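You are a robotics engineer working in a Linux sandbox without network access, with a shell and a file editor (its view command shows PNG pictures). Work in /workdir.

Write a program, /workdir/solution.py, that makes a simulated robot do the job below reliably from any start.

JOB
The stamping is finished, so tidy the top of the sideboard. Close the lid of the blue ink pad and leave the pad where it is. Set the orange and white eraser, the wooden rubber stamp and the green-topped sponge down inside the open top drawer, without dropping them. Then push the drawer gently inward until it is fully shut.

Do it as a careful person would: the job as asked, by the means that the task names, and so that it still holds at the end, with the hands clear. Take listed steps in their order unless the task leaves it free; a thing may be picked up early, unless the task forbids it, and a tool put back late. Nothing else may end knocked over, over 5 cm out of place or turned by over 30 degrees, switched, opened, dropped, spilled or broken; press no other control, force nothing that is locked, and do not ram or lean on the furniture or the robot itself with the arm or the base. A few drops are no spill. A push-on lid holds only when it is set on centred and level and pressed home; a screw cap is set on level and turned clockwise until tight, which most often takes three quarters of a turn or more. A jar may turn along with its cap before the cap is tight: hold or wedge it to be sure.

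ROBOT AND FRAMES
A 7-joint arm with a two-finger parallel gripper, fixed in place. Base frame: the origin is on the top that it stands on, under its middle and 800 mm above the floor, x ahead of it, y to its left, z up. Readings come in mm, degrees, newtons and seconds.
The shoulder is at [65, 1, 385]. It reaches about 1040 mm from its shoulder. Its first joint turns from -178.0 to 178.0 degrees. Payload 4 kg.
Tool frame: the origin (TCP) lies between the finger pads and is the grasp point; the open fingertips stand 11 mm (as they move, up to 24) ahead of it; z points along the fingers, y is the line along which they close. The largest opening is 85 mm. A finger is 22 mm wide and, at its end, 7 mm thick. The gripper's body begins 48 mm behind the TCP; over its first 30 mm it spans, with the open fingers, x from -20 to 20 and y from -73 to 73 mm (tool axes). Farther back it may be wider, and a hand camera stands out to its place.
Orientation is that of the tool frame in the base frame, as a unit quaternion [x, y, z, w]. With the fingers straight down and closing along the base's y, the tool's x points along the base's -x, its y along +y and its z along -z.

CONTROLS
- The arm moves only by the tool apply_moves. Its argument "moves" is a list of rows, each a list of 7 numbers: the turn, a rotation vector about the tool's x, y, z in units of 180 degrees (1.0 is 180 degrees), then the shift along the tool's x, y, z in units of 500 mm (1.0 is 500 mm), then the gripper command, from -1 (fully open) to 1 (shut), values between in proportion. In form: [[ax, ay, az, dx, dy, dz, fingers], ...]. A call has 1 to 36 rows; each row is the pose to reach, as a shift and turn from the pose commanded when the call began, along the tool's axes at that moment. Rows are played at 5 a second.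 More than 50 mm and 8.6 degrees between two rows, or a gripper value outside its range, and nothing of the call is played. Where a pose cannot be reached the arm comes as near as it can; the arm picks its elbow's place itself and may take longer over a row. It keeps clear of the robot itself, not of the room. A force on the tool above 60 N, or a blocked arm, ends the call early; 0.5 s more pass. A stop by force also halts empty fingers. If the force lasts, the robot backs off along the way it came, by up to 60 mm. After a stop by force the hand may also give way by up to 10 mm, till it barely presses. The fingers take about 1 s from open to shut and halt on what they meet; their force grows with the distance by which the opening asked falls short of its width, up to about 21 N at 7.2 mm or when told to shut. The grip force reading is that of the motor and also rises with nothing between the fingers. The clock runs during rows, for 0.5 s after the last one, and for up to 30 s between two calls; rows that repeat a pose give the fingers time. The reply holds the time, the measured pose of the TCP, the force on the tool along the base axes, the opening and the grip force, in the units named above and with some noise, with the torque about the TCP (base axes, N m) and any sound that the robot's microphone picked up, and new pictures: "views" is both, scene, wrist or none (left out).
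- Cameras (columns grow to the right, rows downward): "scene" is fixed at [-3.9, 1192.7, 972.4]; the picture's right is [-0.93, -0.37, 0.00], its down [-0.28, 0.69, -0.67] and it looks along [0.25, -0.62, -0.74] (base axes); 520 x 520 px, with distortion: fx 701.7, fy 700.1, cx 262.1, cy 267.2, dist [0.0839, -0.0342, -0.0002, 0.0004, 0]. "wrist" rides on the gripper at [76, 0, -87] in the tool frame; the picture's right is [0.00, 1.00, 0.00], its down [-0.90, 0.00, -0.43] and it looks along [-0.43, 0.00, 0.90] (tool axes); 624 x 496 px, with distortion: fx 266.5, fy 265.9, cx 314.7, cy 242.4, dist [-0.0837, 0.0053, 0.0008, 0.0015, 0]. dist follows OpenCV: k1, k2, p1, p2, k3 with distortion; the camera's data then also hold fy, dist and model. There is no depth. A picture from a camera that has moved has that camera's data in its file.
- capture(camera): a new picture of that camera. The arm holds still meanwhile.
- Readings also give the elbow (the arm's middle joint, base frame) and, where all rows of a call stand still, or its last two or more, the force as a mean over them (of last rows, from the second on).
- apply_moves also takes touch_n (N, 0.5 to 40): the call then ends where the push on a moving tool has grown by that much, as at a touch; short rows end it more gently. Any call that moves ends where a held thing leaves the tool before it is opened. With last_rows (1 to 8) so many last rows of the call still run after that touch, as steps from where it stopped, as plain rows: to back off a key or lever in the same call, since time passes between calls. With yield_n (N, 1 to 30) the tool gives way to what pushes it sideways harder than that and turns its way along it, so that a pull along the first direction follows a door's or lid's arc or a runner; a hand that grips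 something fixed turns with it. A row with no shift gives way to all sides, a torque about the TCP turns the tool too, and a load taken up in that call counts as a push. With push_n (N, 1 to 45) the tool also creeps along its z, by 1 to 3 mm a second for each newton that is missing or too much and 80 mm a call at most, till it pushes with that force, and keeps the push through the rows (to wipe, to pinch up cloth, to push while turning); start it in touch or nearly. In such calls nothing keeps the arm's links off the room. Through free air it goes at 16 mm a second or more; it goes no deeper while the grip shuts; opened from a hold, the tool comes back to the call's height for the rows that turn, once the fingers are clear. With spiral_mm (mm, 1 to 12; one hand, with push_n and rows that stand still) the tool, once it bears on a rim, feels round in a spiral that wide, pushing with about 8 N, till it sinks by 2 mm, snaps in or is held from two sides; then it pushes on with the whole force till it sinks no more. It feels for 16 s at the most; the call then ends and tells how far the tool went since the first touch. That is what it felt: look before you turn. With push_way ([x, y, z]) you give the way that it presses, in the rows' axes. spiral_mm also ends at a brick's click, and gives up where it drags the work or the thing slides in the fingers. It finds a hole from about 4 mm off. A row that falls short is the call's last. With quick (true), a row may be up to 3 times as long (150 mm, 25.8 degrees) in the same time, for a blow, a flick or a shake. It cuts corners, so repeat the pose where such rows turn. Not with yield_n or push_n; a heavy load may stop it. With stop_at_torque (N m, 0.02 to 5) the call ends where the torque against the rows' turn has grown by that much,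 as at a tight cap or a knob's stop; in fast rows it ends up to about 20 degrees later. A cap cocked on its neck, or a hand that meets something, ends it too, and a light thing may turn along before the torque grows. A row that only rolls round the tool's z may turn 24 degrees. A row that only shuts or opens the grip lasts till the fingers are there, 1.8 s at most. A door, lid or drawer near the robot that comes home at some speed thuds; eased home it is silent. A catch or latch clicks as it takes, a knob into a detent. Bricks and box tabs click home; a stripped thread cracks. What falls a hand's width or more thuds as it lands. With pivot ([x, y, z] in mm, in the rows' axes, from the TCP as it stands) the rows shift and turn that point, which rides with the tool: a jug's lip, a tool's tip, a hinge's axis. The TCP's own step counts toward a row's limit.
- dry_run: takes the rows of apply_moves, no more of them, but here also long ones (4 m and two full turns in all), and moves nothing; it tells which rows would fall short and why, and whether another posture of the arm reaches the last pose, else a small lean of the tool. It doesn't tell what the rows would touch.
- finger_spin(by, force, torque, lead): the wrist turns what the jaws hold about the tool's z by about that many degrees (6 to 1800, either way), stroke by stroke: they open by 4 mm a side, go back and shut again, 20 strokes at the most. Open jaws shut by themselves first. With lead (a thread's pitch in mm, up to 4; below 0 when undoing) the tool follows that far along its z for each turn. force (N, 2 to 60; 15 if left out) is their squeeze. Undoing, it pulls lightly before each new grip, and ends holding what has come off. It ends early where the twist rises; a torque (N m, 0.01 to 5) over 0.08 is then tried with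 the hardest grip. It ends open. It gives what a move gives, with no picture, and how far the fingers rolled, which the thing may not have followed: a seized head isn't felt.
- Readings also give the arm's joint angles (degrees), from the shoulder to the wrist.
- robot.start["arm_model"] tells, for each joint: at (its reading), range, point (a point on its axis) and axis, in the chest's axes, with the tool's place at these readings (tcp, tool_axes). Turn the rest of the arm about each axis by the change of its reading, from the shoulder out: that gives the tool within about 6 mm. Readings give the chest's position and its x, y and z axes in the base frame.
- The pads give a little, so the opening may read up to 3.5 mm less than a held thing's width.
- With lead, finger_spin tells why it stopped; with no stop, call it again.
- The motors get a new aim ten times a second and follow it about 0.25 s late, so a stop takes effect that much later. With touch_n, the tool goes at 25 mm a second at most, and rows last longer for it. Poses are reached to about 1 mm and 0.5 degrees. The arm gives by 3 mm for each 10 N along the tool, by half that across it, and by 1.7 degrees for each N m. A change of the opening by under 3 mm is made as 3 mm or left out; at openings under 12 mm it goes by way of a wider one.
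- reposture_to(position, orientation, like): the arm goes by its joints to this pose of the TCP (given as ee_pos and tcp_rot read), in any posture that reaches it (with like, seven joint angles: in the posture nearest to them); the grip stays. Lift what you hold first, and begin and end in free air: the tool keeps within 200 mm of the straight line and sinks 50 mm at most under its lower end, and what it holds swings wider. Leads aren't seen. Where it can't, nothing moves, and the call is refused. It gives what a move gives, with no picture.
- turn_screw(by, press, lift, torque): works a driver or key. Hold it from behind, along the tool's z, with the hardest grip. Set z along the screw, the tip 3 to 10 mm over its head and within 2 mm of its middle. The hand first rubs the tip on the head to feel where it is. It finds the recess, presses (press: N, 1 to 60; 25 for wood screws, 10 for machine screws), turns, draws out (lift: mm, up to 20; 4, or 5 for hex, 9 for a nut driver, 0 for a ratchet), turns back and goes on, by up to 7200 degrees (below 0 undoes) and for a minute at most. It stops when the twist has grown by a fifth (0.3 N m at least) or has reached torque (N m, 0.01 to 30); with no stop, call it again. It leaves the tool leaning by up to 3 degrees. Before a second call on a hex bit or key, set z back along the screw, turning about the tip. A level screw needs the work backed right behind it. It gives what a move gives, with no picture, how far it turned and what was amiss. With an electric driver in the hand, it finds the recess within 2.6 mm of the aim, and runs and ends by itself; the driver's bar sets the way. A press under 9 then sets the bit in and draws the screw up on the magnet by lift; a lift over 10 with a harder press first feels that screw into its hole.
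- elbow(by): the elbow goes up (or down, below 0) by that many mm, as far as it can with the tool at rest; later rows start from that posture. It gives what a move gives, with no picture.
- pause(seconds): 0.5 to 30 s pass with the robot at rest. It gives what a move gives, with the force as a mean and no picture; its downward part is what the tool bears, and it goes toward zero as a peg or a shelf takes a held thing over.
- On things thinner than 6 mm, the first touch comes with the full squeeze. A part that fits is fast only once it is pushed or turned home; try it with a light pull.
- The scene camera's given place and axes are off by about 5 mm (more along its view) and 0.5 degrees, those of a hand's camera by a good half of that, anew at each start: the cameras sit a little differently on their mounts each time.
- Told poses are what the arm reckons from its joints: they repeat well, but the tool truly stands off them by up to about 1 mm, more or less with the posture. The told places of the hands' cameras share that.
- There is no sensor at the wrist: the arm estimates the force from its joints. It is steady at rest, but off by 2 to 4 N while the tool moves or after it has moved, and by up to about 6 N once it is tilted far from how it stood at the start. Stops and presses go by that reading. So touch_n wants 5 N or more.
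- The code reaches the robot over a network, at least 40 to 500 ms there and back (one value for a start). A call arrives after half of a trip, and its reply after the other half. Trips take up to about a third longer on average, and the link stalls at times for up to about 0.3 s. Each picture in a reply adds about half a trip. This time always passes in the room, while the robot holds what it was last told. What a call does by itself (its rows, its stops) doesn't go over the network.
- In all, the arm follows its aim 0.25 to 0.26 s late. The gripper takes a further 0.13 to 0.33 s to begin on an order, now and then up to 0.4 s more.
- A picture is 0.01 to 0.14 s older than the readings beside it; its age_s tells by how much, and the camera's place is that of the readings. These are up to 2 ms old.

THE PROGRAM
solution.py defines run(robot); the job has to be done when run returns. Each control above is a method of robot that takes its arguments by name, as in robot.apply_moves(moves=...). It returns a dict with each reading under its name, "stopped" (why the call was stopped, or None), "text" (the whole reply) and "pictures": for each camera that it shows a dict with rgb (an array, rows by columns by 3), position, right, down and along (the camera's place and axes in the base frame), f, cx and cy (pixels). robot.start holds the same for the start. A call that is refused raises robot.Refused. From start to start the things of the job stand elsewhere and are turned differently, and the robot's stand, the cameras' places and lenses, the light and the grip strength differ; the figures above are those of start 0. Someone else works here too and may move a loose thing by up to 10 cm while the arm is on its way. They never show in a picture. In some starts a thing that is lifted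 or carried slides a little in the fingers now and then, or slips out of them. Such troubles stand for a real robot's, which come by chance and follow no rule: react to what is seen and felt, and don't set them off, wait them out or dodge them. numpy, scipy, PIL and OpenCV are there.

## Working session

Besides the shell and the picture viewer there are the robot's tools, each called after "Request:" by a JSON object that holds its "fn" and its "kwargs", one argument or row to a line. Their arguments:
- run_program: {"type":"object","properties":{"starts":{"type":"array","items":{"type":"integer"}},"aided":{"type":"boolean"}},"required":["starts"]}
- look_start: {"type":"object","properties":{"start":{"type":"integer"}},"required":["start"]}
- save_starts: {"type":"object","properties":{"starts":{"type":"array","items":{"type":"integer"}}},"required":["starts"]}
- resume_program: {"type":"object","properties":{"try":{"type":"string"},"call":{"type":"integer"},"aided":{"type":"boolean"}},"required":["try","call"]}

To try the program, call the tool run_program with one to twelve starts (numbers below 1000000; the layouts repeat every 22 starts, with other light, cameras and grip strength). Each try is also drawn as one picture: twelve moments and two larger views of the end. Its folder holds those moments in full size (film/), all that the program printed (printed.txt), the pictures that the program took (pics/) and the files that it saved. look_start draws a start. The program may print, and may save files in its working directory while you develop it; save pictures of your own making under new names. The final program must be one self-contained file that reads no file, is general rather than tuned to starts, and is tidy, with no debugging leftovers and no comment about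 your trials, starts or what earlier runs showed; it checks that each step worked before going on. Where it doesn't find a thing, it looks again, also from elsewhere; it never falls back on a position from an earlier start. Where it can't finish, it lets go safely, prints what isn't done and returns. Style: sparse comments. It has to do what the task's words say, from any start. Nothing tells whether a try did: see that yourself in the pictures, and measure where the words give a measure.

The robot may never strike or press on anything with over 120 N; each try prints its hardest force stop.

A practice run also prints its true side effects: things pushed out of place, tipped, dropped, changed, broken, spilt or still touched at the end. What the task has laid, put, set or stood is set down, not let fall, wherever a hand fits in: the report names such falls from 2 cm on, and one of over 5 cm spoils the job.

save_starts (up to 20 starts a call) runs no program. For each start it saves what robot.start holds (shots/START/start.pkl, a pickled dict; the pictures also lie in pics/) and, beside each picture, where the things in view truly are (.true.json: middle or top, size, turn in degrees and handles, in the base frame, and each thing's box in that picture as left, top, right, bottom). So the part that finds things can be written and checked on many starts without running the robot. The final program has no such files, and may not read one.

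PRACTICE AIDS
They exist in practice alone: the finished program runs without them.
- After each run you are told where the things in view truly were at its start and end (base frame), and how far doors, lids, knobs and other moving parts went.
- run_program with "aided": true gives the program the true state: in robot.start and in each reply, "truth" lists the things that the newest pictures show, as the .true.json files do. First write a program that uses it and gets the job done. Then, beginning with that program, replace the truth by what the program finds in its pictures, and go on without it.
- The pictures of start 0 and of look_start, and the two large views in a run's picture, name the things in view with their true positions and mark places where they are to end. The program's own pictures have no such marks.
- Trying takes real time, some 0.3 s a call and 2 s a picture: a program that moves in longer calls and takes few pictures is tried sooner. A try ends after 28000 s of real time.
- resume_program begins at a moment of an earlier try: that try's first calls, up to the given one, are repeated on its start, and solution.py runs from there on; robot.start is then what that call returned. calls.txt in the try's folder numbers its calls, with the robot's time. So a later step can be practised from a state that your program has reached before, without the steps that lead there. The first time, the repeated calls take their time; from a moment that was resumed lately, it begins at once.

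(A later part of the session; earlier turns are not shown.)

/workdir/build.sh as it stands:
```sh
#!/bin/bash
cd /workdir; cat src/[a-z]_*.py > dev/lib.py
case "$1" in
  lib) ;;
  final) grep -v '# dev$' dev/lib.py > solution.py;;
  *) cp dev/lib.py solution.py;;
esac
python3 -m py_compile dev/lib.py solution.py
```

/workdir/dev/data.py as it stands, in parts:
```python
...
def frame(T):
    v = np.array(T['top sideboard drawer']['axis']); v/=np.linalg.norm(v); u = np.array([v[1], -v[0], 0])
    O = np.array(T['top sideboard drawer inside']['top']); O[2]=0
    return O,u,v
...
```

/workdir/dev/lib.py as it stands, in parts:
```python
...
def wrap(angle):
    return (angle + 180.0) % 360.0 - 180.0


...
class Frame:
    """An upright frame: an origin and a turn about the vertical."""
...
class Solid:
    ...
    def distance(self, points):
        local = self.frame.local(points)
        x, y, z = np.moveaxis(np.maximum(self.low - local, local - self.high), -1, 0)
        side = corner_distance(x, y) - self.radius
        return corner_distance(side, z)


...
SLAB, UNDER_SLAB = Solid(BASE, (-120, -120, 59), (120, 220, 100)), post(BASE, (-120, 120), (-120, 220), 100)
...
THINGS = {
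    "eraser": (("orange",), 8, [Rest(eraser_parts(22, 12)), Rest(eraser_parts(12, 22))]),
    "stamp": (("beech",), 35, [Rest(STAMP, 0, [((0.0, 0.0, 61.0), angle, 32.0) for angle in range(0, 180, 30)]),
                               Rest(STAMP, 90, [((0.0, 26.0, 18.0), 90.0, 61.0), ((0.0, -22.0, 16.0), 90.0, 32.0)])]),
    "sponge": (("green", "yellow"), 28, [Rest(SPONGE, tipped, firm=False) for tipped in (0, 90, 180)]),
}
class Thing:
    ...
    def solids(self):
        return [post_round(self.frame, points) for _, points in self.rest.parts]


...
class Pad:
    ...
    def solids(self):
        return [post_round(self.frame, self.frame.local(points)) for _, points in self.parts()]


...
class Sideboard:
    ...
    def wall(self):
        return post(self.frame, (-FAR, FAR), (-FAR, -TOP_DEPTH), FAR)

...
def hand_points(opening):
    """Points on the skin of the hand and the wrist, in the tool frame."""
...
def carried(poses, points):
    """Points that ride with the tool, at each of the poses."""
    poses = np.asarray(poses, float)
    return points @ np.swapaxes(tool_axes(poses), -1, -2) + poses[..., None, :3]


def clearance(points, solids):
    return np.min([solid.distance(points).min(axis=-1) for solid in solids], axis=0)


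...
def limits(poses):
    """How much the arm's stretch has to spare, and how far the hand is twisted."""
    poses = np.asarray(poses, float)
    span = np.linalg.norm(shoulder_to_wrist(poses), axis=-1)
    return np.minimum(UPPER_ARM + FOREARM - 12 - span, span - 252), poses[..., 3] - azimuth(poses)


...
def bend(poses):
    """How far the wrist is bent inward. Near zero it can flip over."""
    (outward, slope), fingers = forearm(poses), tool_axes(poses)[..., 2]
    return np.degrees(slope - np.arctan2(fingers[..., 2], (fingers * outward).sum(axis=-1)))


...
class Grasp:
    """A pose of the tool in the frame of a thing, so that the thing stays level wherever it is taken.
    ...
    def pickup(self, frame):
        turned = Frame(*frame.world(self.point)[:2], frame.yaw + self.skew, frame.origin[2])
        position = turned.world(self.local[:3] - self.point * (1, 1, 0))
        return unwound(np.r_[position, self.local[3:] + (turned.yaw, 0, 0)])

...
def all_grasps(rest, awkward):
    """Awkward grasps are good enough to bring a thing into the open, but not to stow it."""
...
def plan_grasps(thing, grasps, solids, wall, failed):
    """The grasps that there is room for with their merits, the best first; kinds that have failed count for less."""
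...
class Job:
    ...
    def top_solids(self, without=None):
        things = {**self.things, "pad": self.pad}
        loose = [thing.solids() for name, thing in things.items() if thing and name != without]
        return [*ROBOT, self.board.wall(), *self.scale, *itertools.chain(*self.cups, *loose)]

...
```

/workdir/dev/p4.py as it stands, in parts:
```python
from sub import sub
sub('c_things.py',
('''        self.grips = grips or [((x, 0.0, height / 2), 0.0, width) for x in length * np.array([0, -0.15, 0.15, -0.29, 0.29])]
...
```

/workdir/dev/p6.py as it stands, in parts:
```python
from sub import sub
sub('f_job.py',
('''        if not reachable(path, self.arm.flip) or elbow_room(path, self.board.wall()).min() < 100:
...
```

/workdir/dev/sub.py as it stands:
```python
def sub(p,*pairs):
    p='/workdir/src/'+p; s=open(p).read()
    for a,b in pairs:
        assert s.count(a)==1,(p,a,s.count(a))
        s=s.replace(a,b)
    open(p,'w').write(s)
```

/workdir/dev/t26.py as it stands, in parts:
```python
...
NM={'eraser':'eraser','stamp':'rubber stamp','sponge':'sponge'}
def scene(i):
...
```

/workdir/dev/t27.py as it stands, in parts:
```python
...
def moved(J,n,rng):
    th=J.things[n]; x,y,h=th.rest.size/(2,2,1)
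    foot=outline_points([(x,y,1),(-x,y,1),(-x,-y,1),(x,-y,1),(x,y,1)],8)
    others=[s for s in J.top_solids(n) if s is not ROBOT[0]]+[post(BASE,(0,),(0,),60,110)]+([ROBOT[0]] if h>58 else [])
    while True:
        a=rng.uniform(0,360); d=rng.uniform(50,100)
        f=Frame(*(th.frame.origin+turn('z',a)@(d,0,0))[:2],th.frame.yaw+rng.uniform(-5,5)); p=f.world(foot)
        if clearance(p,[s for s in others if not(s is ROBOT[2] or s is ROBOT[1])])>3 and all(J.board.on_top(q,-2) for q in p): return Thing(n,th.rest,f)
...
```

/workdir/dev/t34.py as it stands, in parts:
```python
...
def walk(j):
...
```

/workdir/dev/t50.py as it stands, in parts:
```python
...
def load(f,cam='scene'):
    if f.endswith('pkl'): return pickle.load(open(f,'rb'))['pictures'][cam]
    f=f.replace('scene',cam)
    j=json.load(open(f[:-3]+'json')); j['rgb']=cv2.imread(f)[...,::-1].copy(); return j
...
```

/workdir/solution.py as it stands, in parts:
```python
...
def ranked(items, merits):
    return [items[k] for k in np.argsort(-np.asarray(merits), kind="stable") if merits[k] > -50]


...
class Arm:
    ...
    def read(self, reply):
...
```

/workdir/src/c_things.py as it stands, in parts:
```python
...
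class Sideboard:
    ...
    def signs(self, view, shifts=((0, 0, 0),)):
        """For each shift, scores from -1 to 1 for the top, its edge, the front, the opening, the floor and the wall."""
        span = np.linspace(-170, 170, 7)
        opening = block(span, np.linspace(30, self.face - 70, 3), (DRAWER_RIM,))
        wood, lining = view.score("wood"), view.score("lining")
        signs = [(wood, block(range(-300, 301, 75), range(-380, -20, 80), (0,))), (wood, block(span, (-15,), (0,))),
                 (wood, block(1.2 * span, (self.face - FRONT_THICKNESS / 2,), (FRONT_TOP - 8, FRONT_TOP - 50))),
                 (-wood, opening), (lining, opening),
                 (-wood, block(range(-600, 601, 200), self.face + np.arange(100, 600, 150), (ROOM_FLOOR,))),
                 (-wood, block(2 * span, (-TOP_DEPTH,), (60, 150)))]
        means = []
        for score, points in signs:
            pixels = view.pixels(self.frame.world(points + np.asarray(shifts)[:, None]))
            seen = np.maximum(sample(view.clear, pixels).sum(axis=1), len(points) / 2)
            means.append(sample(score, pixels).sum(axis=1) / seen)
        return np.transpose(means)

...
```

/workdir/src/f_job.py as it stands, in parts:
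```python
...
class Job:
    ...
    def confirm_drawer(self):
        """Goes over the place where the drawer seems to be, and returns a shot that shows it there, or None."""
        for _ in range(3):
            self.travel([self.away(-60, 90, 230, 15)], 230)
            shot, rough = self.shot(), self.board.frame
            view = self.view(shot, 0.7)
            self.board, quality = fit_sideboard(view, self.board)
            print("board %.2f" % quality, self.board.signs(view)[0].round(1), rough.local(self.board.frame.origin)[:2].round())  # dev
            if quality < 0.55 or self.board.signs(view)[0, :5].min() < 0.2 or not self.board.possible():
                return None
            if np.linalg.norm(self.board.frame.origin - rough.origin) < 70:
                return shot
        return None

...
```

```bash
cd /workdir/dev; cat t26.py t28.py; cd ../runs; for d in 0[1-9]*_start*; do if grep -q "not there\|doubted" $d/printed.txt 2>/dev/null; then echo -n "$d:$(grep -o '[a-z]* not there' $d/printed.txt | sort -u | cut -c1-2 | tr '\n' ',') "; fi; done; ls -d 0[2-9]*_start* | wc -l
```

```text
# offline: every layout, things moved at random by up to 100 mm -> is there a plan?
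from util import *
import cam,time,sys
NM={'eraser':'eraser','stamp':'rubber stamp','sponge':'sponge'}
def scene(i):
    T={}
    for j in (i,i+22):
        if j<40:
            for c in ('scene','wrist'): T={**cam.truth(j,c),**T}
    for d in RUNS:
        if int(d[-2:])%22==i: T={**alltruth(d),**T}
    if not all(k in T for k in ('mug','eraser','rubber stamp','sponge')): return None
    O,u,v=frame(T); yaw=heading(u); b=Sideboard(*(O-20*v)[:2],yaw,220); F=b.frame
    sub=lambda x,y,a=0: Frame(*F.world((x,y,0))[:2],yaw+a)
    pad=Pad(*(T['ink pad']['centre'] if 'ink pad' in T else np.array(T['ink pad lid']['centre'])+51*v)[:2],yaw,0)
    m=F.local(T['mug']['centre'])+(15,-9,0); mf=sub(m[0],m[1],152)
    cups=[post(mf,(0,),(0,),96,42),post(mf,(0,64),(0,),85,9),post(sub(m[0]+126,m[1]),(0,),(0,),96,42)]
    th={n:Thing(n,THINGS[n][2][0],Frame(*T[NM[n]]['centre'][:2],syaw(T[NM[n]]))) for n in NM}
    J=Job.__new__(Job); J.board=b; J.pad=pad; J.things=th; J.stowed={}; J.cups=[cups]; J.scale=[post(sub(310,-135),(-85,85),(-110,110),23)]
    J.contents=[post(sub(-64,86,-5),(-67,67),(-10,10),-204)]; J.flat=[post(sub(89,38),(-37,37),(-48,48),-204)]; J.failed=[]
    return J
def describe(J,n):
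    th=J.things[n]; pl=J.plan(th); F=J.board.frame
    if not pl: return f" | {n[:2]} NONE"
    g,sp=pl[0]; gp=g.pickup(th.frame); ps=sp[0]; S=J.top_solids(n)
    gap=min(clearance(carried(ps,hand_points(g.release)),J.drawer_solids()),clearance(carried(ps,g.load),J.drawer_solids()))
    out=f" | {n[:2]} w{g.width:.0f} p{gp[4]:.0f} k{g.skew} o{g.point[0]:.0f} g{clearance(carried(gp,hand_points(g.opening)),S):.0f} e{elbow_room(gp,J.board.wall()):.0f}>{F.local(ps[:3])[:2].round()} g{gap:.0f}"
    J.stowed[n]=Thing(n,g.rest,g.thing_frame(ps,DRAWER_FLOOR))
    return out
if __name__=='__main__':
  for i in (map(int,sys.argv[1:]) if sys.argv[1:] else range(22)):
    J=scene(i)
    if not J: print(i,'missing'); continue
    out=str(i)
    for n in NM: out+=describe(J,n); del J.things[n]
    print(out,flush=True)
from t26 import *
cases=pickle.load(open('cases.pkl','rb')); S={}
for i,n,x,y,yaw,k in cases:
    if k: continue
    J=scene(i)
    for m in NM:
        if m==n: break
        del J.things[m]
    th=J.things[n]=Thing(n,THINGS[n][2][0],Frame(x,y,yaw)); so=J.top_solids(n); t=time.time()
    g=plan_grasps(th,all_grasps(th.rest,True),so,J.board.wall(),[])
    out=f"{i} {n[:2]}({x:.0f},{y:.0f},{wrap(yaw):.0f}) loc {J.board.frame.local((x,y,0))[:2].round()} n={len(g)} {time.time()-t:.1f}s"
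    for gr,m in g[:2]:
        p=gr.pickup(th.frame); e=gr.entry(th.frame)
        out+=f" | w{gr.width:.0f} p{p[4]:.0f} k{gr.skew} o{gr.point[0]:.0f} gap{gr.gap(th,so):.0f} in{np.linalg.norm(e-p):.0f} tw{limits(p)[1]:.0f} sp{limits(p)[0]:.0f} e{elbow_room(p,J.board.wall()):.0f} m{m:.0f}"
    print(out,flush=True)
017_start130:er, 017_start131:er, 020_start133:sp, 020_start134:er, 022_start70: 022_start73:er, 022_start75:er, 022_start76:er,st, 024_start118:er, 024_start124:er, 024_start76:er, 025_start118:er, 028_start118:er, 030_start118:er, 033_start155:er,sp, 033_start168:er, 033_start170:er, 033_start171:er, 033_start172:er, 033_start173: 035_start227:er,sp,st, 035_start231: 035_start240:sp, 035_start241:er, 036_start244:er, 036_start256:er, 036_start257:er, 84
```

```bash
cd /workdir/dev; cat > t60.py <<'E'
from t27 import *
n=sys.argv[1]; N=int(sys.argv[2]); rng=np.random.default_rng(1); cases=[]
for i in range(22):
    J=scene(i); out=str(i)
    for m in NM:
        if m==n: break
        del J.things[m]
    th=J.things[n]
    for k in range(N):
        J.things[n]=th; m=moved(J,n,rng); J.things[n]=m; so=J.top_solids(n)
        g=len(plan_grasps(m,all_grasps(m.rest,False),so,J.board.wall(),[])); a=g or len(plan_grasps(m,all_grasps(m.rest,True),so,J.board.wall(),[]))
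        cases.append((i,n,*m.frame.origin[:2],m.frame.yaw,g,a))
        if not a: out+=f" ({m.frame.origin[0]:.0f},{m.frame.origin[1]:.0f},{wrap(m.frame.yaw):.0f}|{UNDER_SLAB.distance(m.frame.origin):.0f})"
    if len(out)>2: print(out,flush=True)
print(n,len(cases),'awkward',sum(c[5]==0 for c in cases),'none',sum(c[6]==0 for c in cases)); pickle.dump(cases,open(f'cases_{n}.pkl','wb'))
E
(timeout 560 python t60.py sponge 12 > /tmp/sp.txt 2>&1 &); timeout 560 python t60.py eraser 20; cat /tmp/sp.txt
```

```text
8 (73,167,-167|-47)
14 (10,168,42|-52) (-23,156,37|-64) (-14,156,33|-64) (13,156,32|-64) (19,172,42|-48)
eraser 440 awkward 37 none 6
8 (423,200,14|303)
9 (188,193,-54|68)
13 (307,-322,140|275)
14 (210,138,36|90) (279,174,36|159)
sponge 264 awkward 9 none 5
```

```bash
cd /workdir/dev; cat > t61.py <<'E'
from t27 import *
cases=[c for c in pickle.load(open('cases_eraser.pkl','rb')) if c[6]==0]+[(14,'eraser',-11,150,36,0,0)]
for i,n,x,y,yaw,*_ in cases:
    J=scene(i); th=J.things[n]=Thing(n,THINGS[n][2][0],Frame(x,y,yaw)); so=J.top_solids(n); top=J.board.solids(); best=[]
    r=th.rest
    grips=r.grips+r.end_grips+[((0,dy,6),90,62) for dy in (-6,6)]+[((dx,0,6),0,22) for dx in (-28,28)]
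    for (pt,gy,w),flip,pitch,skew in itertools.product(grips,(0,180),(54,63,70,76,82),range(-40,41,10)):
        if w>25 and abs(skew)>20: continue
        g=Grasp(r,pt,gy+flip,w,pitch,skew); p=g.pickup(th.frame); H=carried(p,hand_points(g.opening))
        a=clearance(H,so); b=clearance(H,top); best.append((round(min(a,b+3),1),round(a),round(b),pitch,w,skew,np.round(pt[:2]).tolist(),round(limits(p)[0]),round(bend(p)),round(p[3])))
    print(i,round(x),round(y),round(yaw),[tuple(float(v) if not isinstance(v,list) else v for v in b) for b in sorted(best,reverse=True)[:2]])
E
python t61.py
```

```text
8 73 167 -167 [(6.8, 12.0, 4.0, 76.0, 62.0, -10.0, [0, -6], 155.0, 88.0, -87.0), (6.8, 11.0, 4.0, 76.0, 62.0, -10.0, [0.0, 0.0], 160.0, 87.0, -87.0)]
14 10 168 42 [(1.9, 2.0, 4.0, 63.0, 22.0, 40.0, [28, 0], 197.0, 75.0, 262.0), (1.9, 2.0, 4.0, 63.0, 22.0, 40.0, [25.0, 0.0], 199.0, 74.0, 262.0)]
14 -23 156 37 [(0.3, 1.0, -3.0, 70.0, 22.0, 40.0, [28, 0], 183.0, 80.0, 257.0), (0.3, 1.0, -3.0, 70.0, 22.0, 40.0, [25.0, 0.0], 185.0, 79.0, 257.0)]
14 -14 156 33 [(0.3, 1.0, -3.0, 70.0, 22.0, 40.0, [28, 0], 188.0, 79.0, 253.0), (0.3, 1.0, -3.0, 70.0, 22.0, 40.0, [25.0, 0.0], 190.0, 79.0, 253.0)]
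14 13 156 32 [(0.3, 2.0, -3.0, 70.0, 22.0, 30.0, [28, 0], 195.0, 77.0, 242.0), (0.3, 2.0, -3.0, 70.0, 22.0, 30.0, [25.0, 0.0], 197.0, 77.0, 242.0)]
14 19 172 42 [(3.4, 3.0, 4.0, 63.0, 22.0, 40.0, [28, 0], 193.0, 76.0, 262.0), (2.0, 2.0, 4.0, 63.0, 22.0, 40.0, [25.0, 0.0], 195.0, 75.0, 262.0)]
14 -11 150 36 [(0.3, 1.0, -3.0, 70.0, 22.0, 40.0, [28, 0], 189.0, 79.0, 256.0), (0.3, 1.0, -3.0, 70.0, 22.0, 40.0, [25.0, 0.0], 191.0, 78.0, 256.0)]
```

```bash
cd /workdir/runs; grep -h SETBACK 0[1-9]*_start*/printed.txt | sed 's/\[.*//' | sort | uniq -c | sort -rn | head -30; grep -l "grip is empty\|not in the grip" 0*/printed.txt; grep -h "^down" 03[3-6]*/printed.txt | awk '{print $(NF-2)}' | sort -n | awk '{a[NR]=$1} END{print a[1],a[int(NR*.05)],a[int(NR/2)],a[int(NR*.95)],a[NR],NR}'
```

```text
     50 SETBACK stow eraser there is no room to take the eraser 
     21 SETBACK shut_drawer the arm fell short of its goal 
     14 SETBACK stow eraser the elbow is too near the wall 
     12 SETBACK stow stamp the stamp could not be approached 
     11 SETBACK stow eraser the eraser is not in the grip 
     10 SETBACK stow stamp no clear way was found 
      7 SETBACK stow eraser there is no room to take the eraser and set it down 
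      7 SETBACK stow eraser the eraser was not found 
      7 SETBACK stow eraser no clear way was found 
      6 SETBACK stow stamp the grip is empty 
      5 SETBACK stow eraser the grip is empty 
      5 SETBACK stow eraser the eraser could not be approached 
      5 SETBACK stow eraser stopped in row 5: the arm was blocked (upper arm on something outside); the commanded pose is now the measured one 
      5 SETBACK shut_drawer the drawer stops short 
      5 SETBACK shut_drawer the drawer did not come home 
      4 SETBACK stow sponge the sponge was not found 
      4 SETBACK stow eraser the eraser does not go into the drawer as it was held 
      3 SETBACK stow eraser stopped in row 4: the arm was blocked (upper arm on something outside); the commanded pose is now the measured one 
      2 SETBACK stow eraser stopped in row 7: the arm was blocked (upper arm on something outside); the commanded pose is now the measured one 
      1 pad 40 0.99; pad 98 0.95; SETBACK close_lid the ink pad has moved 
      1 pad 38 1.0; pad 99 0.95; SETBACK close_lid the ink pad has moved 
      1 pad 38 0.98; pad 94 0.96; SETBACK close_lid the ink pad has moved 
      1 pad 37 1.0; pad 59 0.97; SETBACK close_lid the ink pad has moved 
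      1 pad 37 0.99; pad 98 0.95; SETBACK close_lid the ink pad has moved 
      1 pad 27 0.99; pad 79 0.97; SETBACK close_lid the ink pad has moved 
      1 pad 27 0.99; pad 68 0.97; SETBACK close_lid the ink pad has moved 
      1 SETBACK stow stamp the stamp was not found 
      1 SETBACK stow stamp row 1 steps farther than a row can; nothing moved 
      1 SETBACK stow sponge the sponge does not go into the drawer as it was held 
      1 SETBACK stow sponge the grip is empty 
010_start114/printed.txt
017_start130/printed.txt
017_start131/printed.txt
020_start134/printed.txt
022_start66/printed.txt
022_start70/printed.txt
022_start73/printed.txt
022_start75/printed.txt
022_start76/printed.txt
022_start82/printed.txt
033_start168/printed.txt
-1.4 -0.9 0.1 4.5 4.9 130
```

```bash
cd /workdir; ./build.sh final; grep -n "dev\|print(\|open(" solution.py; awk 'length>120' solution.py; wc -l solution.py; grep -n "refit_sideboard\|\.setting\|ROOM_FLOOR\|USUAL_PULL\|self\.force\|closest" solution.py; python - <<'E'
import ast,re
s=open('/workdir/solution.py').read(); t=ast.parse(s)
names=set()
for n in ast.walk(t):
    if isinstance(n,(ast.FunctionDef,ast.ClassDef)): names.add(n.name)
    if isinstance(n,ast.Name) and isinstance(n.ctx,ast.Store): names.add(n.id)
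print([n for n in names if len(re.findall(r'\b'+n+r'\b',s))<2])
E
```

```text
1546:        print(f"Nothing is done: {trouble}.")
1556:            print(f"Not done: {step} ({trouble}).")
1556 solution.py
16:ROOM_FLOOR = -800.0
22:SHUT_FACE, USUAL_PULL = -10.0, 210.0
533:                 (-wood, block(range(-600, 601, 200), self.face + np.arange(100, 600, 150), (ROOM_FLOOR,))),
569:        board = Sideboard(0, 0, yaw, USUAL_PULL)
576:    boards = [fit_sideboard(view, Sideboard(*place, USUAL_PULL))[0] for place in found[:3]]
['run']
```

```bash
cd /workdir/dev; python - <<'E'
from sub import sub
sub('c_things.py',('''"""For each shift, scores from -1 to 1 for the top, its edge, the front, the opening, the floor and the wall."""''',
'''"""For each shift, scores from -1 to 1: five for the sideboard's own parts, then the floor and the wall."""'''))
sub('f_job.py',("[0, :5].min() < 0.2","[0, :5].min() < 0.1"))
E
cd ..; ./build.sh final; cp -r src dev/src_037; cp solution.py dev/solution_037.py; python -c "import solution"; sed -n 500,580p solution.py; sed -n '/def drawer_candidates/,/---- moving/p' solution.py
```

```text
    def parts(self, view):
        wall, back = INSIDE_HALF + 19, self.face - FRONT_THICKNESS
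        box = block((-wall, wall), (max(self.face - 290, -90), self.face - 14), (DRAWER_RIM,))
        front = block((-FRONT_HALF, FRONT_HALF), (back, self.face), (DRAWER_FLOOR - 15, FRONT_TOP))
        rails = [("lining", block((side * (INSIDE_HALF + 2), side * (INSIDE_HALF + 10)), (0, back),
                                  (DRAWER_RIM, RAIL_TOP - 4))) for side in (1, -1)]
        parts = [*rails, ("lining", box), ("wood", front)]
        if self.frame.local(view.position)[1] < back:
            parts.reverse()
        parts += [(None, block((-400, 400), (-300, 0), (-TOP_THICKNESS, 0))),
                  ("wood", block((-160, 160), (-25, 0), (-TOP_THICKNESS, 0)))]
        return [(colour, self.frame.world(points)) for colour, points in parts]

    def solids(self):
        inner, outside = self.face + INSIDE_FRONT, (-FRONT_HALF, FRONT_HALF)
        return [post(self.frame, (-FAR, FAR), (-FAR, 0), 0),
                post(self.frame, outside, (self.face - FRONT_THICKNESS, self.face), FRONT_TOP),
                post(self.frame, outside, (inner, self.face), DRAWER_RIM),
                post(self.frame, (INSIDE_HALF, FRONT_HALF), (0, self.face), RAIL_TOP),
                post(self.frame, (-FRONT_HALF, -INSIDE_HALF), (0, self.face), RAIL_TOP)]

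    def wall(self):
        return post(self.frame, (-FAR, FAR), (-FAR, -TOP_DEPTH), FAR)

    def signs(self, view, shifts=((0, 0, 0),)):
        """For each shift, scores from -1 to 1: five for the sideboard's own parts, then the floor and the wall."""
        span = np.linspace(-170, 170, 7)
        opening = block(span, np.linspace(30, self.face - 70, 3), (DRAWER_RIM,))
        wood, lining = view.score("wood"), view.score("lining")
        signs = [(wood, block(range(-300, 301, 75), range(-380, -20, 80), (0,))), (wood, block(span, (-15,), (0,))),
                 (wood, block(1.2 * span, (self.face - FRONT_THICKNESS / 2,), (FRONT_TOP - 8, FRONT_TOP - 50))),
                 (-wood, opening), (lining, opening),
                 (-wood, block(range(-600, 601, 200), self.face + np.arange(100, 600, 150), (ROOM_FLOOR,))),
                 (-wood, block(2 * span, (-TOP_DEPTH,), (60, 150)))]
        means = []
        for score, points in signs:
            pixels = view.pixels(self.frame.world(points + np.asarray(shifts)[:, None]))
            seen = np.maximum(sample(view.clear, pixels).sum(axis=1), len(points) / 2)
            means.append(sample(score, pixels).sum(axis=1) / seen)
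        return np.transpose(means)

    def possible(self):
        return self.on_top((0, 0, 0)) and 100 < self.face < -INSIDE_BACK - 40

    def on_top(self, point, margin=0.0):
        x, y, _ = self.frame.local(point)
        return -TOP_DEPTH - margin < y < margin and abs(x) < 700

    def in_drawer(self, point):
        x, y, _ = self.frame.local(point)
        return abs(x) < INSIDE_HALF and INSIDE_BACK < y - self.face < INSIDE_FRONT


def fit_sideboard(view, board):
    """Fits along the sideboard's own axes, with the top's edge and the drawer's front apart."""
    def moved(x, y, yaw, front):
        return Sideboard(*board.frame.world((x, y, 0))[:2], board.frame.yaw + yaw, board.face - SHUT_FACE + front - y)

    starts = [(x, 0, 0, 0) for x in (0, -25, 25, -70, 70, -130, 130)]
    change, quality = fit([view], lambda change, view: moved(*change).parts(view), starts, (10, 8, 2, 8), 5)
    return moved(*change), quality


def find_sideboards(view):
    """Distinct places where the open drawer may be, the likeliest first. The robot stands on the same top."""
    shifts = block(np.r_[-900:-299:30, 300:901:30], np.arange(60, TOP_DEPTH - 50, 25), (0,))
    ranked = []
    for yaw in range(0, 360, 5):
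        board = Sideboard(0, 0, yaw, USUAL_PULL)
        scores = board.signs(view, shifts).mean(axis=1)
        ranked.append((scores.max(), *board.frame.world(shifts[scores.argmax()])[:2], yaw))
    found = []
    for score, x, y, yaw in sorted(ranked, reverse=True):
        if score > 0.4 and all(np.hypot(x - a, y - b) > 150 or abs(wrap(yaw - c)) > 30 for a, b, c in found):
            found.append((x, y, yaw))
    boards = [fit_sideboard(view, Sideboard(*place, USUAL_PULL))[0] for place in found[:3]]
    return [board for board in boards if board.possible()]


def find_cups(views, board):
    def drawer_candidates(self):
        scene = self.robot.start["pictures"]["scene"]
        yield from find_sideboards(View(scene, white_point(scene["rgb"]), zoom=0.5))
        home = at_height(self.arm.pose, 360)
        for twist in (120, 40, -40, -120):
            self.arm.go([at_height(self.arm.pose, 360), np.r_[home[:3], azimuth(home) + twist, 0, 0]])
            yield from find_sideboards(self.view(zoom=0.5))[:1]

    def confirm_drawer(self):
        """Goes over the place where the drawer seems to be, and returns a shot that shows it there, or None."""
        for _ in range(3):
            self.travel([self.away(-60, 90, 230, 15)], 230)
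            shot, rough = self.shot(), self.board.frame
            view = self.view(shot, 0.7)
            self.board, quality = fit_sideboard(view, self.board)
            if quality < 0.55 or self.board.signs(view)[0, :5].min() < 0.1 or not self.board.possible():
                return None
            if np.linalg.norm(self.board.frame.origin - rough.origin) < 70:
                return shot
        return None

    def find_drawer(self):
        for self.board in self.drawer_candidates():
            with contextlib.suppress(Setback):
                shot = self.confirm_drawer()
                if shot:
                    return shot
        raise Setback("the open drawer was not found")

    def shots_of_top(self):
        base, shots = -abs(self.board.frame.local((0, 0, 0))[0]), []
        for ahead, pitch in ((540, 15), (370, 0)):
            self.travel([self.away(base + ahead, -170, 300, pitch)])
            shots.append(self.shot())
        return shots

    def survey(self):
        self.arm.fingers(FULL_OPENING)
        shots = [self.find_drawer()]
        self.white = white_point(shots[0][0]["rgb"])
        self.travel([self.away(40, 90, 230, 15, turned) for turned in (165, 140, -140)])
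        shots += [self.shot(), *self.shots_of_top()]
        tools = [(picture["position"] - tool_axes(pose) @ CAMERA, tool_axes(pose)) for picture, pose, _ in shots]
        self.shift = mount_shift([View(picture, self.white) for picture, _, _ in shots], tools)
        views = [self.view(shot) for shot in shots]
        self.board = Sideboard(*np.mean([fit_sideboard(view, self.board)[0].place for view in views[:2]], axis=0))
        self.contents, self.flat = find_contents(views[0], self.board)
        self.scale = find_scale(views, self.board)
        self.pad = find_pad(views, self.board.on_top)
        self.note(views)

    # ---- moving
```

```bash
cd /workdir/dev; python - <<'E'
from sub import sub
sub('c_things.py',("    ranked = []\n","    peaks = []\n"),("        ranked.append((scores","        peaks.append((scores"),("sorted(ranked, reverse=True)","sorted(peaks, reverse=True)"))
E
cd ..; ./build.sh final; rm -r dev/src_037; cp -r src dev/src_037; cp solution.py dev/solution_037.py; python -c "import solution"; md5sum solution.py
```

```text
8d860c37ad20069cf9e012b6014ac8f6  solution.py
```

Request:
{"fn": "run_program", "kwargs": {
  "starts": [263,264,265,266,267,268,269,270,271,272,273]
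}}

```text
start 263: the program ran to its end; ended at 326 s after 157 calls; force stops 0; side effects: none; picture: runs/037_start263/film.png
truly, at the start (base frame, mm): ink pad lid middle [537.0, -144.0, 40.0], turned to 110.2 degrees (shut 0.0, open 180.0); eraser middle [236.0, -54.0, 6.0], turned 132.0 degrees; top sideboard drawer inside top [550.0, 147.0, -224.0], turned 180.0 degrees; rubber stamp middle [670.0, -185.0, 39.0], turned 107.0 degrees; sponge middle [381.0, -45.0, 16.0]; top sideboard drawer middle [550.0, 205.0, -170.0], slid to 220.0 (shut 0.0, open 308.0); ink pad middle [537.0, -90.0, 6.0], turned 90.0 degrees; tumbler middle [447.0, -200.0, 46.0], turned 180.0 degrees; mug middle [306.0, -190.0, 48.0], turned 150.0 degrees; letter scale tare button middle [805.0, 76.0, 19.0], slid to -0.0 (shut 0.0, open 2.0); letter scale middle [860.0, -10.0, 9.0], turned 180.0 degrees
truly, at the end (base frame, mm): ink pad lid middle [537.0, -90.0, 13.0], turned to -0.0 degrees (shut 0.0, open 180.0); top sideboard drawer middle [550.0, -15.0, -170.0], slid to -0.0 (shut 0.0, open 308.0); letter scale tare button middle [805.0, 76.0, 19.0], slid to -0.0 (shut 0.0, open 2.0); ink pad middle [537.0, -90.0, 6.0], turned 90.0 degrees; letter scale middle [860.0, -10.0, 9.0], turned 180.0 degrees; tumbler middle [447.0, -200.0, 46.0], turned 180.0 degrees
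truly, parts that move: ink pad lid turns from 0 (shut) to 180 (open) degrees: 110.2 at the start, -0 to 110.2 on the way, -0 at the end; top sideboard drawer slides from 0 (shut) to 308 (open) mm: 220 at the start, -0 to 220 on the way, -0 at the end; letter scale tare button slides from 0 (shut) to 2 (open) mm: -0 at the start, -0 to -0 on the way, -0 at the end; middle sideboard drawer slides from 0 (shut) to 308 (open) mm: 0 at the start, 0 to 0 on the way, 0 at the end; right sideboard door turns from 0 (shut) to 108 (open) degrees: 0 at the start, 0 to 0 on the way, 0 at the end; left sideboard door turns from 0 (shut) to 108 (open) degrees: 0 at the start, 0 to 0 on the way, 0 at the end

start 264: the program ran to its end; ended at 271 s after 134 calls; force stops 0; side effects: none; picture: runs/037_start264/film.png
truly, at the start (base frame, mm): ink pad lid middle [520.0, 371.0, 40.0], turned to 110.2 degrees (shut 0.0, open 180.0); eraser middle [208.0, 262.0, 6.0], turned -19.0 degrees; top sideboard drawer inside top [285.0, 493.0, -224.0], turned -135.0 degrees; rubber stamp middle [408.0, 481.0, 39.0], turned 145.0 degrees; sponge middle [349.0, 382.0, 16.0]; top sideboard drawer middle [244.0, 534.0, -170.0], slid to 220.0 (shut 0.0, open 308.0)
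truly, at the end (base frame, mm): ink pad lid middle [482.0, 410.0, 13.0], turned to -0.0 degrees (shut 0.0, open 180.0); top sideboard drawer middle [400.0, 378.0, -170.0], slid to -0.0 (shut 0.0, open 308.0); ink pad middle [482.0, 410.0, 6.0], turned 135.0 degrees; letter scale tare button middle [516.0, 623.0, 19.0], slid to -0.0 (shut 0.0, open 2.0); tumbler middle [496.0, 268.0, 46.0], turned -135.0 degrees; letter scale middle [615.0, 601.0, 9.0], turned -135.0 degrees; mug middle [390.0, 176.0, 48.0], turned -165.0 degrees
truly, parts that move: ink pad lid turns from 0 (shut) to 180 (open) degrees: 110.2 at the start, -0 to 110.2 on the way, -0 at the end; top sideboard drawer slides from 0 (shut) to 308 (open) mm: 220 at the start, -0 to 220 on the way, -0 at the end; letter scale tare button slides from 0 (shut) to 2 (open) mm: -0 at the start, -0 to -0 on the way, -0 at the end; middle sideboard drawer slides from 0 (shut) to 308 (open) mm: 0 at the start, 0 to 0 on the way, 0 at the end; left sideboard door turns from 0 (shut) to 108 (open) degrees: 0 at the start, 0 to 0 on the way, 0 at the end

start 265: the program ran to its end; ended at 385 s after 185 calls; force stops 0; side effects: none; picture: runs/037_start265/film.png
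truly, at the start (base frame, mm): ink pad lid middle [586.0, 305.0, 40.0], turned to 110.2 degrees (shut 0.0, open 180.0); eraser middle [403.0, 246.0, 6.0], turned -12.0 degrees; top sideboard drawer inside top [285.0, 493.0, -224.0], turned -135.0 degrees; rubber stamp middle [682.0, 424.0, 39.0], turned 64.0 degrees; sponge middle [260.0, 376.0, 16.0]; top sideboard drawer middle [244.0, 534.0, -170.0], slid to 220.0 (shut 0.0, open 308.0); mug middle [456.0, 110.0, 48.0], turned -165.0 degrees; tumbler middle [562.0, 201.0, 46.0], turned -135.0 degrees; ink pad middle [548.0, 343.0, 6.0], turned 135.0 degrees
truly, at the end (base frame, mm): ink pad lid middle [548.0, 343.0, 13.0], turned to -0.0 degrees (shut 0.0, open 180.0); top sideboard drawer middle [400.0, 378.0, -170.0], slid to -0.0 (shut 0.0, open 308.0); letter scale tare button middle [516.0, 623.0, 19.0], slid to -0.0 (shut 0.0, open 2.0); ink pad middle [548.0, 343.0, 6.0], turned 135.0 degrees; letter scale middle [615.0, 601.0, 9.0], turned -135.0 degrees
truly, parts that move: ink pad lid turns from 0 (shut) to 180 (open) degrees: 110.2 at the start, -0 to 110.2 on the way, -0 at the end; top sideboard drawer slides from 0 (shut) to 308 (open) mm: 220 at the start, -0 to 220 on the way, -0 at the end; letter scale tare button slides from 0 (shut) to 2 (open) mm: -0 at the start, -0 to -0 on the way, -0 at the end; middle sideboard drawer slides from 0 (shut) to 308 (open) mm: 0 at the start, 0 to 0 on the way, 0 at the end; desk lamp switch slides from 0 (shut) to 2 (open) mm: -0 at the start, -0 to -0 on the way, -0 at the end; right sideboard door turns from 0 (shut) to 108 (open) degrees: 0 at the start, 0 to 0 on the way, 0 at the end; left sideboard door turns from 0 (shut) to 108 (open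) degrees: 0 at the start, 0 to 0 on the way, 0 at the end

start 266: the program ran to its end; ended at 264 s after 134 calls; force stops 0; side effects: none; picture: runs/037_start266/film.png
truly, at the start (base frame, mm): ink pad lid middle [518.0, -94.0, 40.0], turned to 110.2 degrees (shut 0.0, open 180.0); eraser middle [196.0, 22.0, 6.0], turned 122.0 degrees; top sideboard drawer inside top [500.0, 197.0, -224.0], turned 180.0 degrees; rubber stamp middle [604.0, 148.0, 39.0], turned 35.0 degrees; sponge middle [386.0, 30.0, 16.0]; top sideboard drawer middle [500.0, 255.0, -170.0], slid to 220.0 (shut 0.0, open 308.0); mug middle [287.0, -140.0, 48.0], turned 150.0 degrees; tumbler middle [428.0, -150.0, 46.0], turned 180.0 degrees; ink pad middle [518.0, -40.0, 6.0], turned 90.0 degrees
truly, at the end (base frame, mm): ink pad lid middle [518.0, -40.0, 13.0], turned to -0.0 degrees (shut 0.0, open 180.0); top sideboard drawer middle [500.0, 35.0, -170.0], slid to -0.0 (shut 0.0, open 308.0); letter scale tare button middle [755.0, 126.0, 19.0], slid to -0.0 (shut 0.0, open 2.0); ink pad middle [518.0, -40.0, 6.0], turned 90.0 degrees; letter scale middle [810.0, 40.0, 9.0], turned 180.0 degrees; tumbler middle [428.0, -150.0, 46.0], turned 180.0 degrees
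truly, parts that move: ink pad lid turns from 0 (shut) to 180 (open) degrees: 110.2 at the start, -0 to 110.2 on the way, -0 at the end; top sideboard drawer slides from 0 (shut) to 308 (open) mm: 220 at the start, -0 to 220 on the way, -0 at the end; letter scale tare button slides from 0 (shut) to 2 (open) mm: -0 at the start, -0 to -0 on the way, -0 at the end; middle sideboard drawer slides from 0 (shut) to 308 (open) mm: 0 at the start, 0 to 0 on the way, 0 at the end; right sideboard door turns from 0 (shut) to 108 (open) degrees: 0 at the start, 0 to 0 on the way, 0 at the end; left sideboard door turns from 0 (shut) to 108 (open) degrees: 0 at the start, 0 to 0 on the way, 0 at the end

start 267: the program ran to its end; ended at 273 s after 134 calls; force stops 0; side effects: none; picture: runs/037_start267/film.png
truly, at the start (base frame, mm): ink pad lid middle [504.0, -144.0, 40.0], turned to 110.2 degrees (shut 0.0, open 180.0); eraser middle [252.0, -29.0, 6.0], turned -106.0 degrees; top sideboard drawer inside top [550.0, 147.0, -224.0], turned 180.0 degrees; rubber stamp middle [648.0, -150.0, 39.0], turned 65.0 degrees; sponge middle [660.0, -2.0, 16.0]; top sideboard drawer middle [550.0, 205.0, -170.0], slid to 220.0 (shut 0.0, open 308.0); ink pad middle [504.0, -90.0, 6.0], turned 90.0 degrees; letter scale tare button middle [805.0, 76.0, 19.0], slid to -0.0 (shut 0.0, open 2.0); tumbler middle [414.0, -200.0, 46.0], turned 180.0 degrees; letter scale middle [860.0, -10.0, 9.0], turned 180.0 degrees; mug middle [274.0, -190.0, 48.0], turned 150.0 degrees
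truly, at the end (base frame, mm): ink pad lid middle [504.0, -90.0, 13.0], turned to -0.0 degrees (shut 0.0, open 180.0); top sideboard drawer middle [550.0, -15.0, -170.0], slid to -0.0 (shut 0.0, open 308.0); letter scale tare button middle [805.0, 76.0, 19.0], slid to -0.0 (shut 0.0, open 2.0); ink pad middle [504.0, -90.0, 6.0], turned 90.0 degrees; letter scale middle [860.0, -10.0, 9.0], turned 180.0 degrees; tumbler middle [414.0, -200.0, 46.0], turned 180.0 degrees
truly, parts that move: ink pad lid turns from 0 (shut) to 180 (open) degrees: 110.2 at the start, -0 to 110.2 on the way, -0 at the end; top sideboard drawer slides from 0 (shut) to 308 (open) mm: 220 at the start, -0 to 220 on the way, -0 at the end; letter scale tare button slides from 0 (shut) to 2 (open) mm: -0 at the start, -0 to -0 on the way, -0 at the end; middle sideboard drawer slides from 0 (shut) to 308 (open) mm: 0 at the start, 0 to 0 on the way, 0 at the end; right sideboard door turns from 0 (shut) to 108 (open) degrees: 0 at the start, 0 to 0 on the way, 0 at the end; left sideboard door turns from 0 (shut) to 108 (open) degrees: 0 at the start, 0 to 0 on the way, 0 at the end

start 268: the program ran to its end; ended at 280 s after 139 calls; force stops 0; side effects: none; picture: runs/037_start268/film.png
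truly, at the start (base frame, mm): ink pad lid middle [533.0, -144.0, 40.0], turned to 110.2 degrees (shut 0.0, open 180.0); eraser middle [334.0, 19.0, 6.0], turned -122.0 degrees; top sideboard drawer inside top [500.0, 147.0, -224.0], turned 180.0 degrees; rubber stamp middle [649.0, -55.0, 39.0], turned -138.0 degrees; sponge middle [425.0, 48.0, 16.0]; top sideboard drawer middle [500.0, 205.0, -170.0], slid to 220.0 (shut 0.0, open 308.0); ink pad middle [533.0, -90.0, 6.0], turned 90.0 degrees; letter scale tare button middle [755.0, 76.0, 19.0], slid to -0.0 (shut 0.0, open 2.0); tumbler middle [443.0, -200.0, 46.0], turned 180.0 degrees
truly, at the end (base frame, mm): ink pad lid middle [533.0, -90.0, 13.0], turned to -0.0 degrees (shut 0.0, open 180.0); top sideboard drawer middle [500.0, -15.0, -170.0], slid to -0.0 (shut 0.0, open 308.0); letter scale tare button middle [755.0, 76.0, 19.0], slid to -0.0 (shut 0.0, open 2.0); ink pad middle [533.0, -90.0, 6.0], turned 90.0 degrees; letter scale middle [810.0, -10.0, 9.0], turned 180.0 degrees; tumbler middle [443.0, -200.0, 46.0], turned 180.0 degrees; mug middle [303.0, -190.0, 48.0], turned 150.0 degrees
truly, parts that move: ink pad lid turns from 0 (shut) to 180 (open) degrees: 110.2 at the start, -0 to 110.2 on the way, -0 at the end; top sideboard drawer slides from 0 (shut) to 308 (open) mm: 220 at the start, -0 to 220 on the way, -0 at the end; letter scale tare button slides from 0 (shut) to 2 (open) mm: -0 at the start, -0 to -0 on the way, -0 at the end; middle sideboard drawer slides from 0 (shut) to 308 (open) mm: 0 at the start, 0 to 0 on the way, 0 at the end; left sideboard door turns from 0 (shut) to 108 (open) degrees: 0 at the start, 0 to 0 on the way, 0 at the end

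start 269: the program ran to its end; ended at 301 s after 149 calls; force stops 0; side effects: none; picture: runs/037_start269/film.png
truly, at the start (base frame, mm): ink pad lid middle [489.0, 402.0, 40.0], turned to 110.2 degrees (shut 0.0, open 180.0); eraser middle [190.0, 353.0, 6.0], turned 34.0 degrees; top sideboard drawer inside top [249.0, 529.0, -224.0], turned -135.0 degrees; rubber stamp middle [320.0, 374.0, 39.0], turned 16.0 degrees; sponge middle [313.0, 513.0, 16.0]; top sideboard drawer middle [209.0, 569.0, -170.0], slid to 220.0 (shut 0.0, open 308.0); mug middle [360.0, 207.0, 48.0], turned -165.0 degrees; ink pad middle [451.0, 440.0, 6.0], turned 135.0 degrees; tumbler middle [465.0, 298.0, 46.0], turned -135.0 degrees; letter scale tare button middle [480.0, 658.0, 19.0], slid to -0.0 (shut 0.0, open 2.0)
truly, at the end (base frame, mm): ink pad lid middle [451.0, 440.0, 13.0], turned to -0.0 degrees (shut 0.0, open 180.0); top sideboard drawer middle [364.0, 414.0, -170.0], slid to -0.0 (shut 0.0, open 308.0); ink pad middle [451.0, 440.0, 6.0], turned 135.0 degrees; letter scale tare button middle [480.0, 658.0, 19.0], slid to -0.0 (shut 0.0, open 2.0); tumbler middle [465.0, 298.0, 46.0], turned -135.0 degrees; mug middle [360.0, 207.0, 48.0], turned -165.0 degrees; letter scale middle [580.0, 636.0, 9.0], turned -135.0 degrees
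truly, parts that move: ink pad lid turns from 0 (shut) to 180 (open) degrees: 110.2 at the start, -0 to 110.2 on the way, -0 at the end; top sideboard drawer slides from 0 (shut) to 308 (open) mm: 220 at the start, -0 to 220 on the way, -0 at the end; letter scale tare button slides from 0 (shut) to 2 (open) mm: -0 at the start, -0 to -0 on the way, -0 at the end; middle sideboard drawer slides from 0 (shut) to 308 (open) mm: 0 at the start, 0 to 0 on the way, 0 at the end

start 270: the program ran to its end; ended at 625 s after 363 calls; force stops 0; side effects: none; picture: runs/037_start270/film.png
truly, at the start (base frame, mm): ink pad lid middle [552.0, 339.0, 40.0], turned to 110.2 degrees (shut 0.0, open 180.0); eraser middle [273.0, 465.0, 6.0], turned 134.0 degrees; top sideboard drawer inside top [249.0, 529.0, -224.0], turned -135.0 degrees; rubber stamp middle [591.0, 429.0, 39.0], turned -42.0 degrees; sponge middle [382.0, 498.0, 16.0]; top sideboard drawer middle [209.0, 569.0, -170.0], slid to 220.0 (shut 0.0, open 308.0); tumbler middle [528.0, 235.0, 46.0], turned -135.0 degrees; mug middle [423.0, 144.0, 48.0], turned -165.0 degrees; ink pad middle [514.0, 377.0, 6.0], turned 135.0 degrees
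truly, at the end (base frame, mm): ink pad lid middle [514.0, 377.0, 13.0], turned to -0.0 degrees (shut 0.0, open 180.0); top sideboard drawer middle [364.0, 414.0, -170.0], slid to -0.0 (shut 0.0, open 308.0); letter scale tare button middle [480.0, 658.0, 19.0], slid to -0.0 (shut 0.0, open 2.0); ink pad middle [514.0, 377.0, 6.0], turned 135.0 degrees; letter scale middle [580.0, 636.0, 9.0], turned -135.0 degrees
truly, parts that move: ink pad lid turns from 0 (shut) to 180 (open) degrees: 110.2 at the start, -0 to 110.2 on the way, -0 at the end; top sideboard drawer slides from 0 (shut) to 308 (open) mm: 220 at the start, -0 to 220 on the way, -0 at the end; letter scale tare button slides from 0 (shut) to 2 (open) mm: -0 at the start, -0 to -0 on the way, -0 at the end; middle sideboard drawer slides from 0 (shut) to 308 (open) mm: 0 at the start, 0 to 0 on the way, 0 at the end; desk lamp switch slides from 0 (shut) to 2 (open) mm: -0 at the start, -0 to -0 on the way, -0 at the end; left sideboard door turns from 0 (shut) to 108 (open) degrees: 0 at the start, 0 to 0 on the way, 0 at the end

start 271: the program ran to its end; ended at 288 s after 137 calls; force stops 0; side effects: none; picture: runs/037_start271/film.png
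truly, at the start (base frame, mm): ink pad lid middle [578.0, 375.0, 40.0], turned to 110.2 degrees (shut 0.0, open 180.0); eraser middle [247.0, 300.0, 6.0], turned 79.0 degrees; top sideboard drawer inside top [285.0, 493.0, -224.0], turned -135.0 degrees; rubber stamp middle [397.0, 541.0, 39.0], turned 179.0 degrees; sponge middle [420.0, 353.0, 16.0]; top sideboard drawer middle [244.0, 534.0, -170.0], slid to 220.0 (shut 0.0, open 308.0); mug middle [448.0, 179.0, 48.0], turned -165.0 degrees; tumbler middle [554.0, 271.0, 46.0], turned -135.0 degrees; ink pad middle [540.0, 413.0, 6.0], turned 135.0 degrees
truly, at the end (base frame, mm): ink pad lid middle [541.0, 413.0, 13.0], turned to -0.0 degrees (shut 0.0, open 180.0); top sideboard drawer middle [400.0, 378.0, -170.0], slid to -0.0 (shut 0.0, open 308.0); letter scale tare button middle [516.0, 623.0, 19.0], slid to -0.0 (shut 0.0, open 2.0); ink pad middle [541.0, 413.0, 6.0], turned 135.0 degrees; letter scale middle [615.0, 601.0, 9.0], turned -135.0 degrees; tumbler middle [554.0, 271.0, 46.0], turned -135.0 degrees; mug middle [448.0, 179.0, 48.0], turned -165.0 degrees
truly, parts that move: ink pad lid turns from 0 (shut) to 180 (open) degrees: 110.2 at the start, -0 to 110.2 on the way, -0 at the end; top sideboard drawer slides from 0 (shut) to 308 (open) mm: 220 at the start, -0 to 220 on the way, -0 at the end; letter scale tare button slides from 0 (shut) to 2 (open) mm: -0 at the start, -0 to -0 on the way, -0 at the end; desk lamp switch slides from 0 (shut) to 2 (open) mm: -0 at the start, -0 to -0 on the way, -0 at the end; middle sideboard drawer slides from 0 (shut) to 308 (open) mm: 0 at the start, 0 to 0 on the way, 0 at the end; left sideboard door turns from 0 (shut) to 108 (open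) degrees: 0 at the start, 0 to 0 on the way, 0 at the end

start 272: the program ran to its end; ended at 368 s after 159 calls; force stops 0; side effects: none; picture: runs/037_start272/film.png
truly, at the start (base frame, mm): ink pad lid middle [573.0, 318.0, 40.0], turned to 110.2 degrees (shut 0.0, open 180.0); eraser middle [151.0, 189.0, 6.0], turned -168.0 degrees; top sideboard drawer inside top [285.0, 493.0, -224.0], turned -135.0 degrees; rubber stamp middle [511.0, 480.0, 39.0], turned 16.0 degrees; sponge middle [338.0, 240.0, 16.0]; top sideboard drawer middle [244.0, 534.0, -170.0], slid to 220.0 (shut 0.0, open 308.0); letter scale tare button middle [516.0, 623.0, 19.0], slid to -0.0 (shut 0.0, open 2.0)
truly, at the end (base frame, mm): ink pad lid middle [535.0, 357.0, 13.0], turned to -0.0 degrees (shut 0.0, open 180.0); top sideboard drawer middle [400.0, 378.0, -170.0], slid to -0.0 (shut 0.0, open 308.0); letter scale tare button middle [516.0, 623.0, 19.0], slid to -0.0 (shut 0.0, open 2.0); ink pad middle [535.0, 357.0, 6.0], turned 135.0 degrees; letter scale middle [615.0, 601.0, 9.0], turned -135.0 degrees; tumbler middle [549.0, 215.0, 46.0], turned -135.0 degrees
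truly, parts that move: ink pad lid turns from 0 (shut) to 180 (open) degrees: 110.2 at the start, -0 to 110.2 on the way, -0 at the end; top sideboard drawer slides from 0 (shut) to 308 (open) mm: 220 at the start, -0 to 220 on the way, -0 at the end; letter scale tare button slides from 0 (shut) to 2 (open) mm: -0 at the start, -0 to -0 on the way, -0 at the end; right sideboard door turns from 0 (shut) to 108 (open) degrees: 0 at the start, 0 to 0 on the way, 0 at the end; middle sideboard drawer slides from 0 (shut) to 308 (open) mm: 0 at the start, 0 to 0 on the way, 0 at the end; left sideboard door turns from 0 (shut) to 108 (open) degrees: 0 at the start, 0 to 0 on the way, 0 at the end

start 273: the program ran to its end; ended at 261 s after 132 calls; force stops 0; side effects: none; picture: runs/037_start273/film.png
truly, at the start (base frame, mm): ink pad lid middle [454.0, 250.0, 40.0], turned to 110.2 degrees (shut 0.0, open 180.0); eraser middle [146.0, 247.0, 6.0], turned -96.0 degrees; top sideboard drawer inside top [285.0, 493.0, -224.0], turned -135.0 degrees; rubber stamp middle [388.0, 436.0, 39.0], turned -114.0 degrees; sponge middle [284.0, 195.0, 16.0]; top sideboard drawer middle [244.0, 534.0, -170.0], slid to 220.0 (shut 0.0, open 308.0)
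truly, at the end (base frame, mm): ink pad lid middle [416.0, 288.0, 13.0], turned to -0.0 degrees (shut 0.0, open 180.0); top sideboard drawer middle [400.0, 378.0, -170.0], slid to -0.0 (shut 0.0, open 308.0); letter scale tare button middle [516.0, 623.0, 19.0], slid to -0.0 (shut 0.0, open 2.0); ink pad middle [416.0, 288.0, 6.0], turned 135.0 degrees; letter scale middle [615.0, 601.0, 9.0], turned -135.0 degrees; tumbler middle [430.0, 147.0, 46.0], turned -135.0 degrees
truly, parts that move: ink pad lid turns from 0 (shut) to 180 (open) degrees: 110.2 at the start, -0 to 110.2 on the way, -0 at the end; top sideboard drawer slides from 0 (shut) to 308 (open) mm: 220 at the start, -0 to 220 on the way, -0 at the end; letter scale tare button slides from 0 (shut) to 2 (open) mm: -0 at the start, -0 to -0 on the way, -0 at the end; right sideboard door turns from 0 (shut) to 108 (open) degrees: 0 at the start, 0 to 0 on the way, 0 at the end; middle sideboard drawer slides from 0 (shut) to 308 (open) mm: 0 at the start, 0 to 0 on the way, 0 at the end; left sideboard door turns from 0 (shut) to 108 (open) degrees: 0 at the start, 0 to 0 on the way, 0 at the end
```

```bash
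cd /workdir; cat > dev/last.py <<'E'
import glob,sys,cv2,numpy as np,os
ims=[]
for d in sorted(glob.glob(f'/workdir/runs/{sys.argv[1]}_start*')):
    f=max(glob.glob(d+'/pics/*wrist.png'),key=lambda f:int(os.path.basename(f).split('_')[0]))
    im=cv2.imread(f)[20:420,90:540]; im=np.clip(im*(110/im.mean()),0,255).astype(np.uint8); im=cv2.resize(im,None,fx=.8,fy=.8,interpolation=cv2.INTER_AREA)
    cv2.putText(im,d.split('start')[1],(5,20),0,.7,(0,255,255),2); ims.append(im)
    print(d.split('/')[-1],repr(open(d+'/printed.txt').read()) if os.path.exists(d+'/printed.txt') else '',len(glob.glob(d+'/pics/*wrist.png')),end='; ')
while len(ims)%4: ims.append(0*ims[0])
cv2.imwrite('/workdir/view/a.png',np.vstack([np.hstack(ims[i:i+4]) for i in range(0,len(ims),4)]))
E
python dev/last.py 037; echo; head -5 runs/037_start270/calls.txt | cut -c1-200; awk '{print $2,$3}' runs/037_start270/calls.txt | cut -c1-30 | head -3
```

```text
037_start263 '' 23; 037_start264 '' 21; 037_start265 '' 21; 037_start266 '' 21; 037_start267 '' 21; 037_start268 '' 21; 037_start269 '' 21; 037_start270 '' 21; 037_start271 '' 21; 037_start272 '' 21; 037_start273 '' 21; 
1 1.4 s apply_moves
2 2.5 s dry_run
3 3.6 s apply_moves
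4 5.1 s elbow
5 6.2 s apply_moves
1.4 s
2.5 s
3.6 s
```

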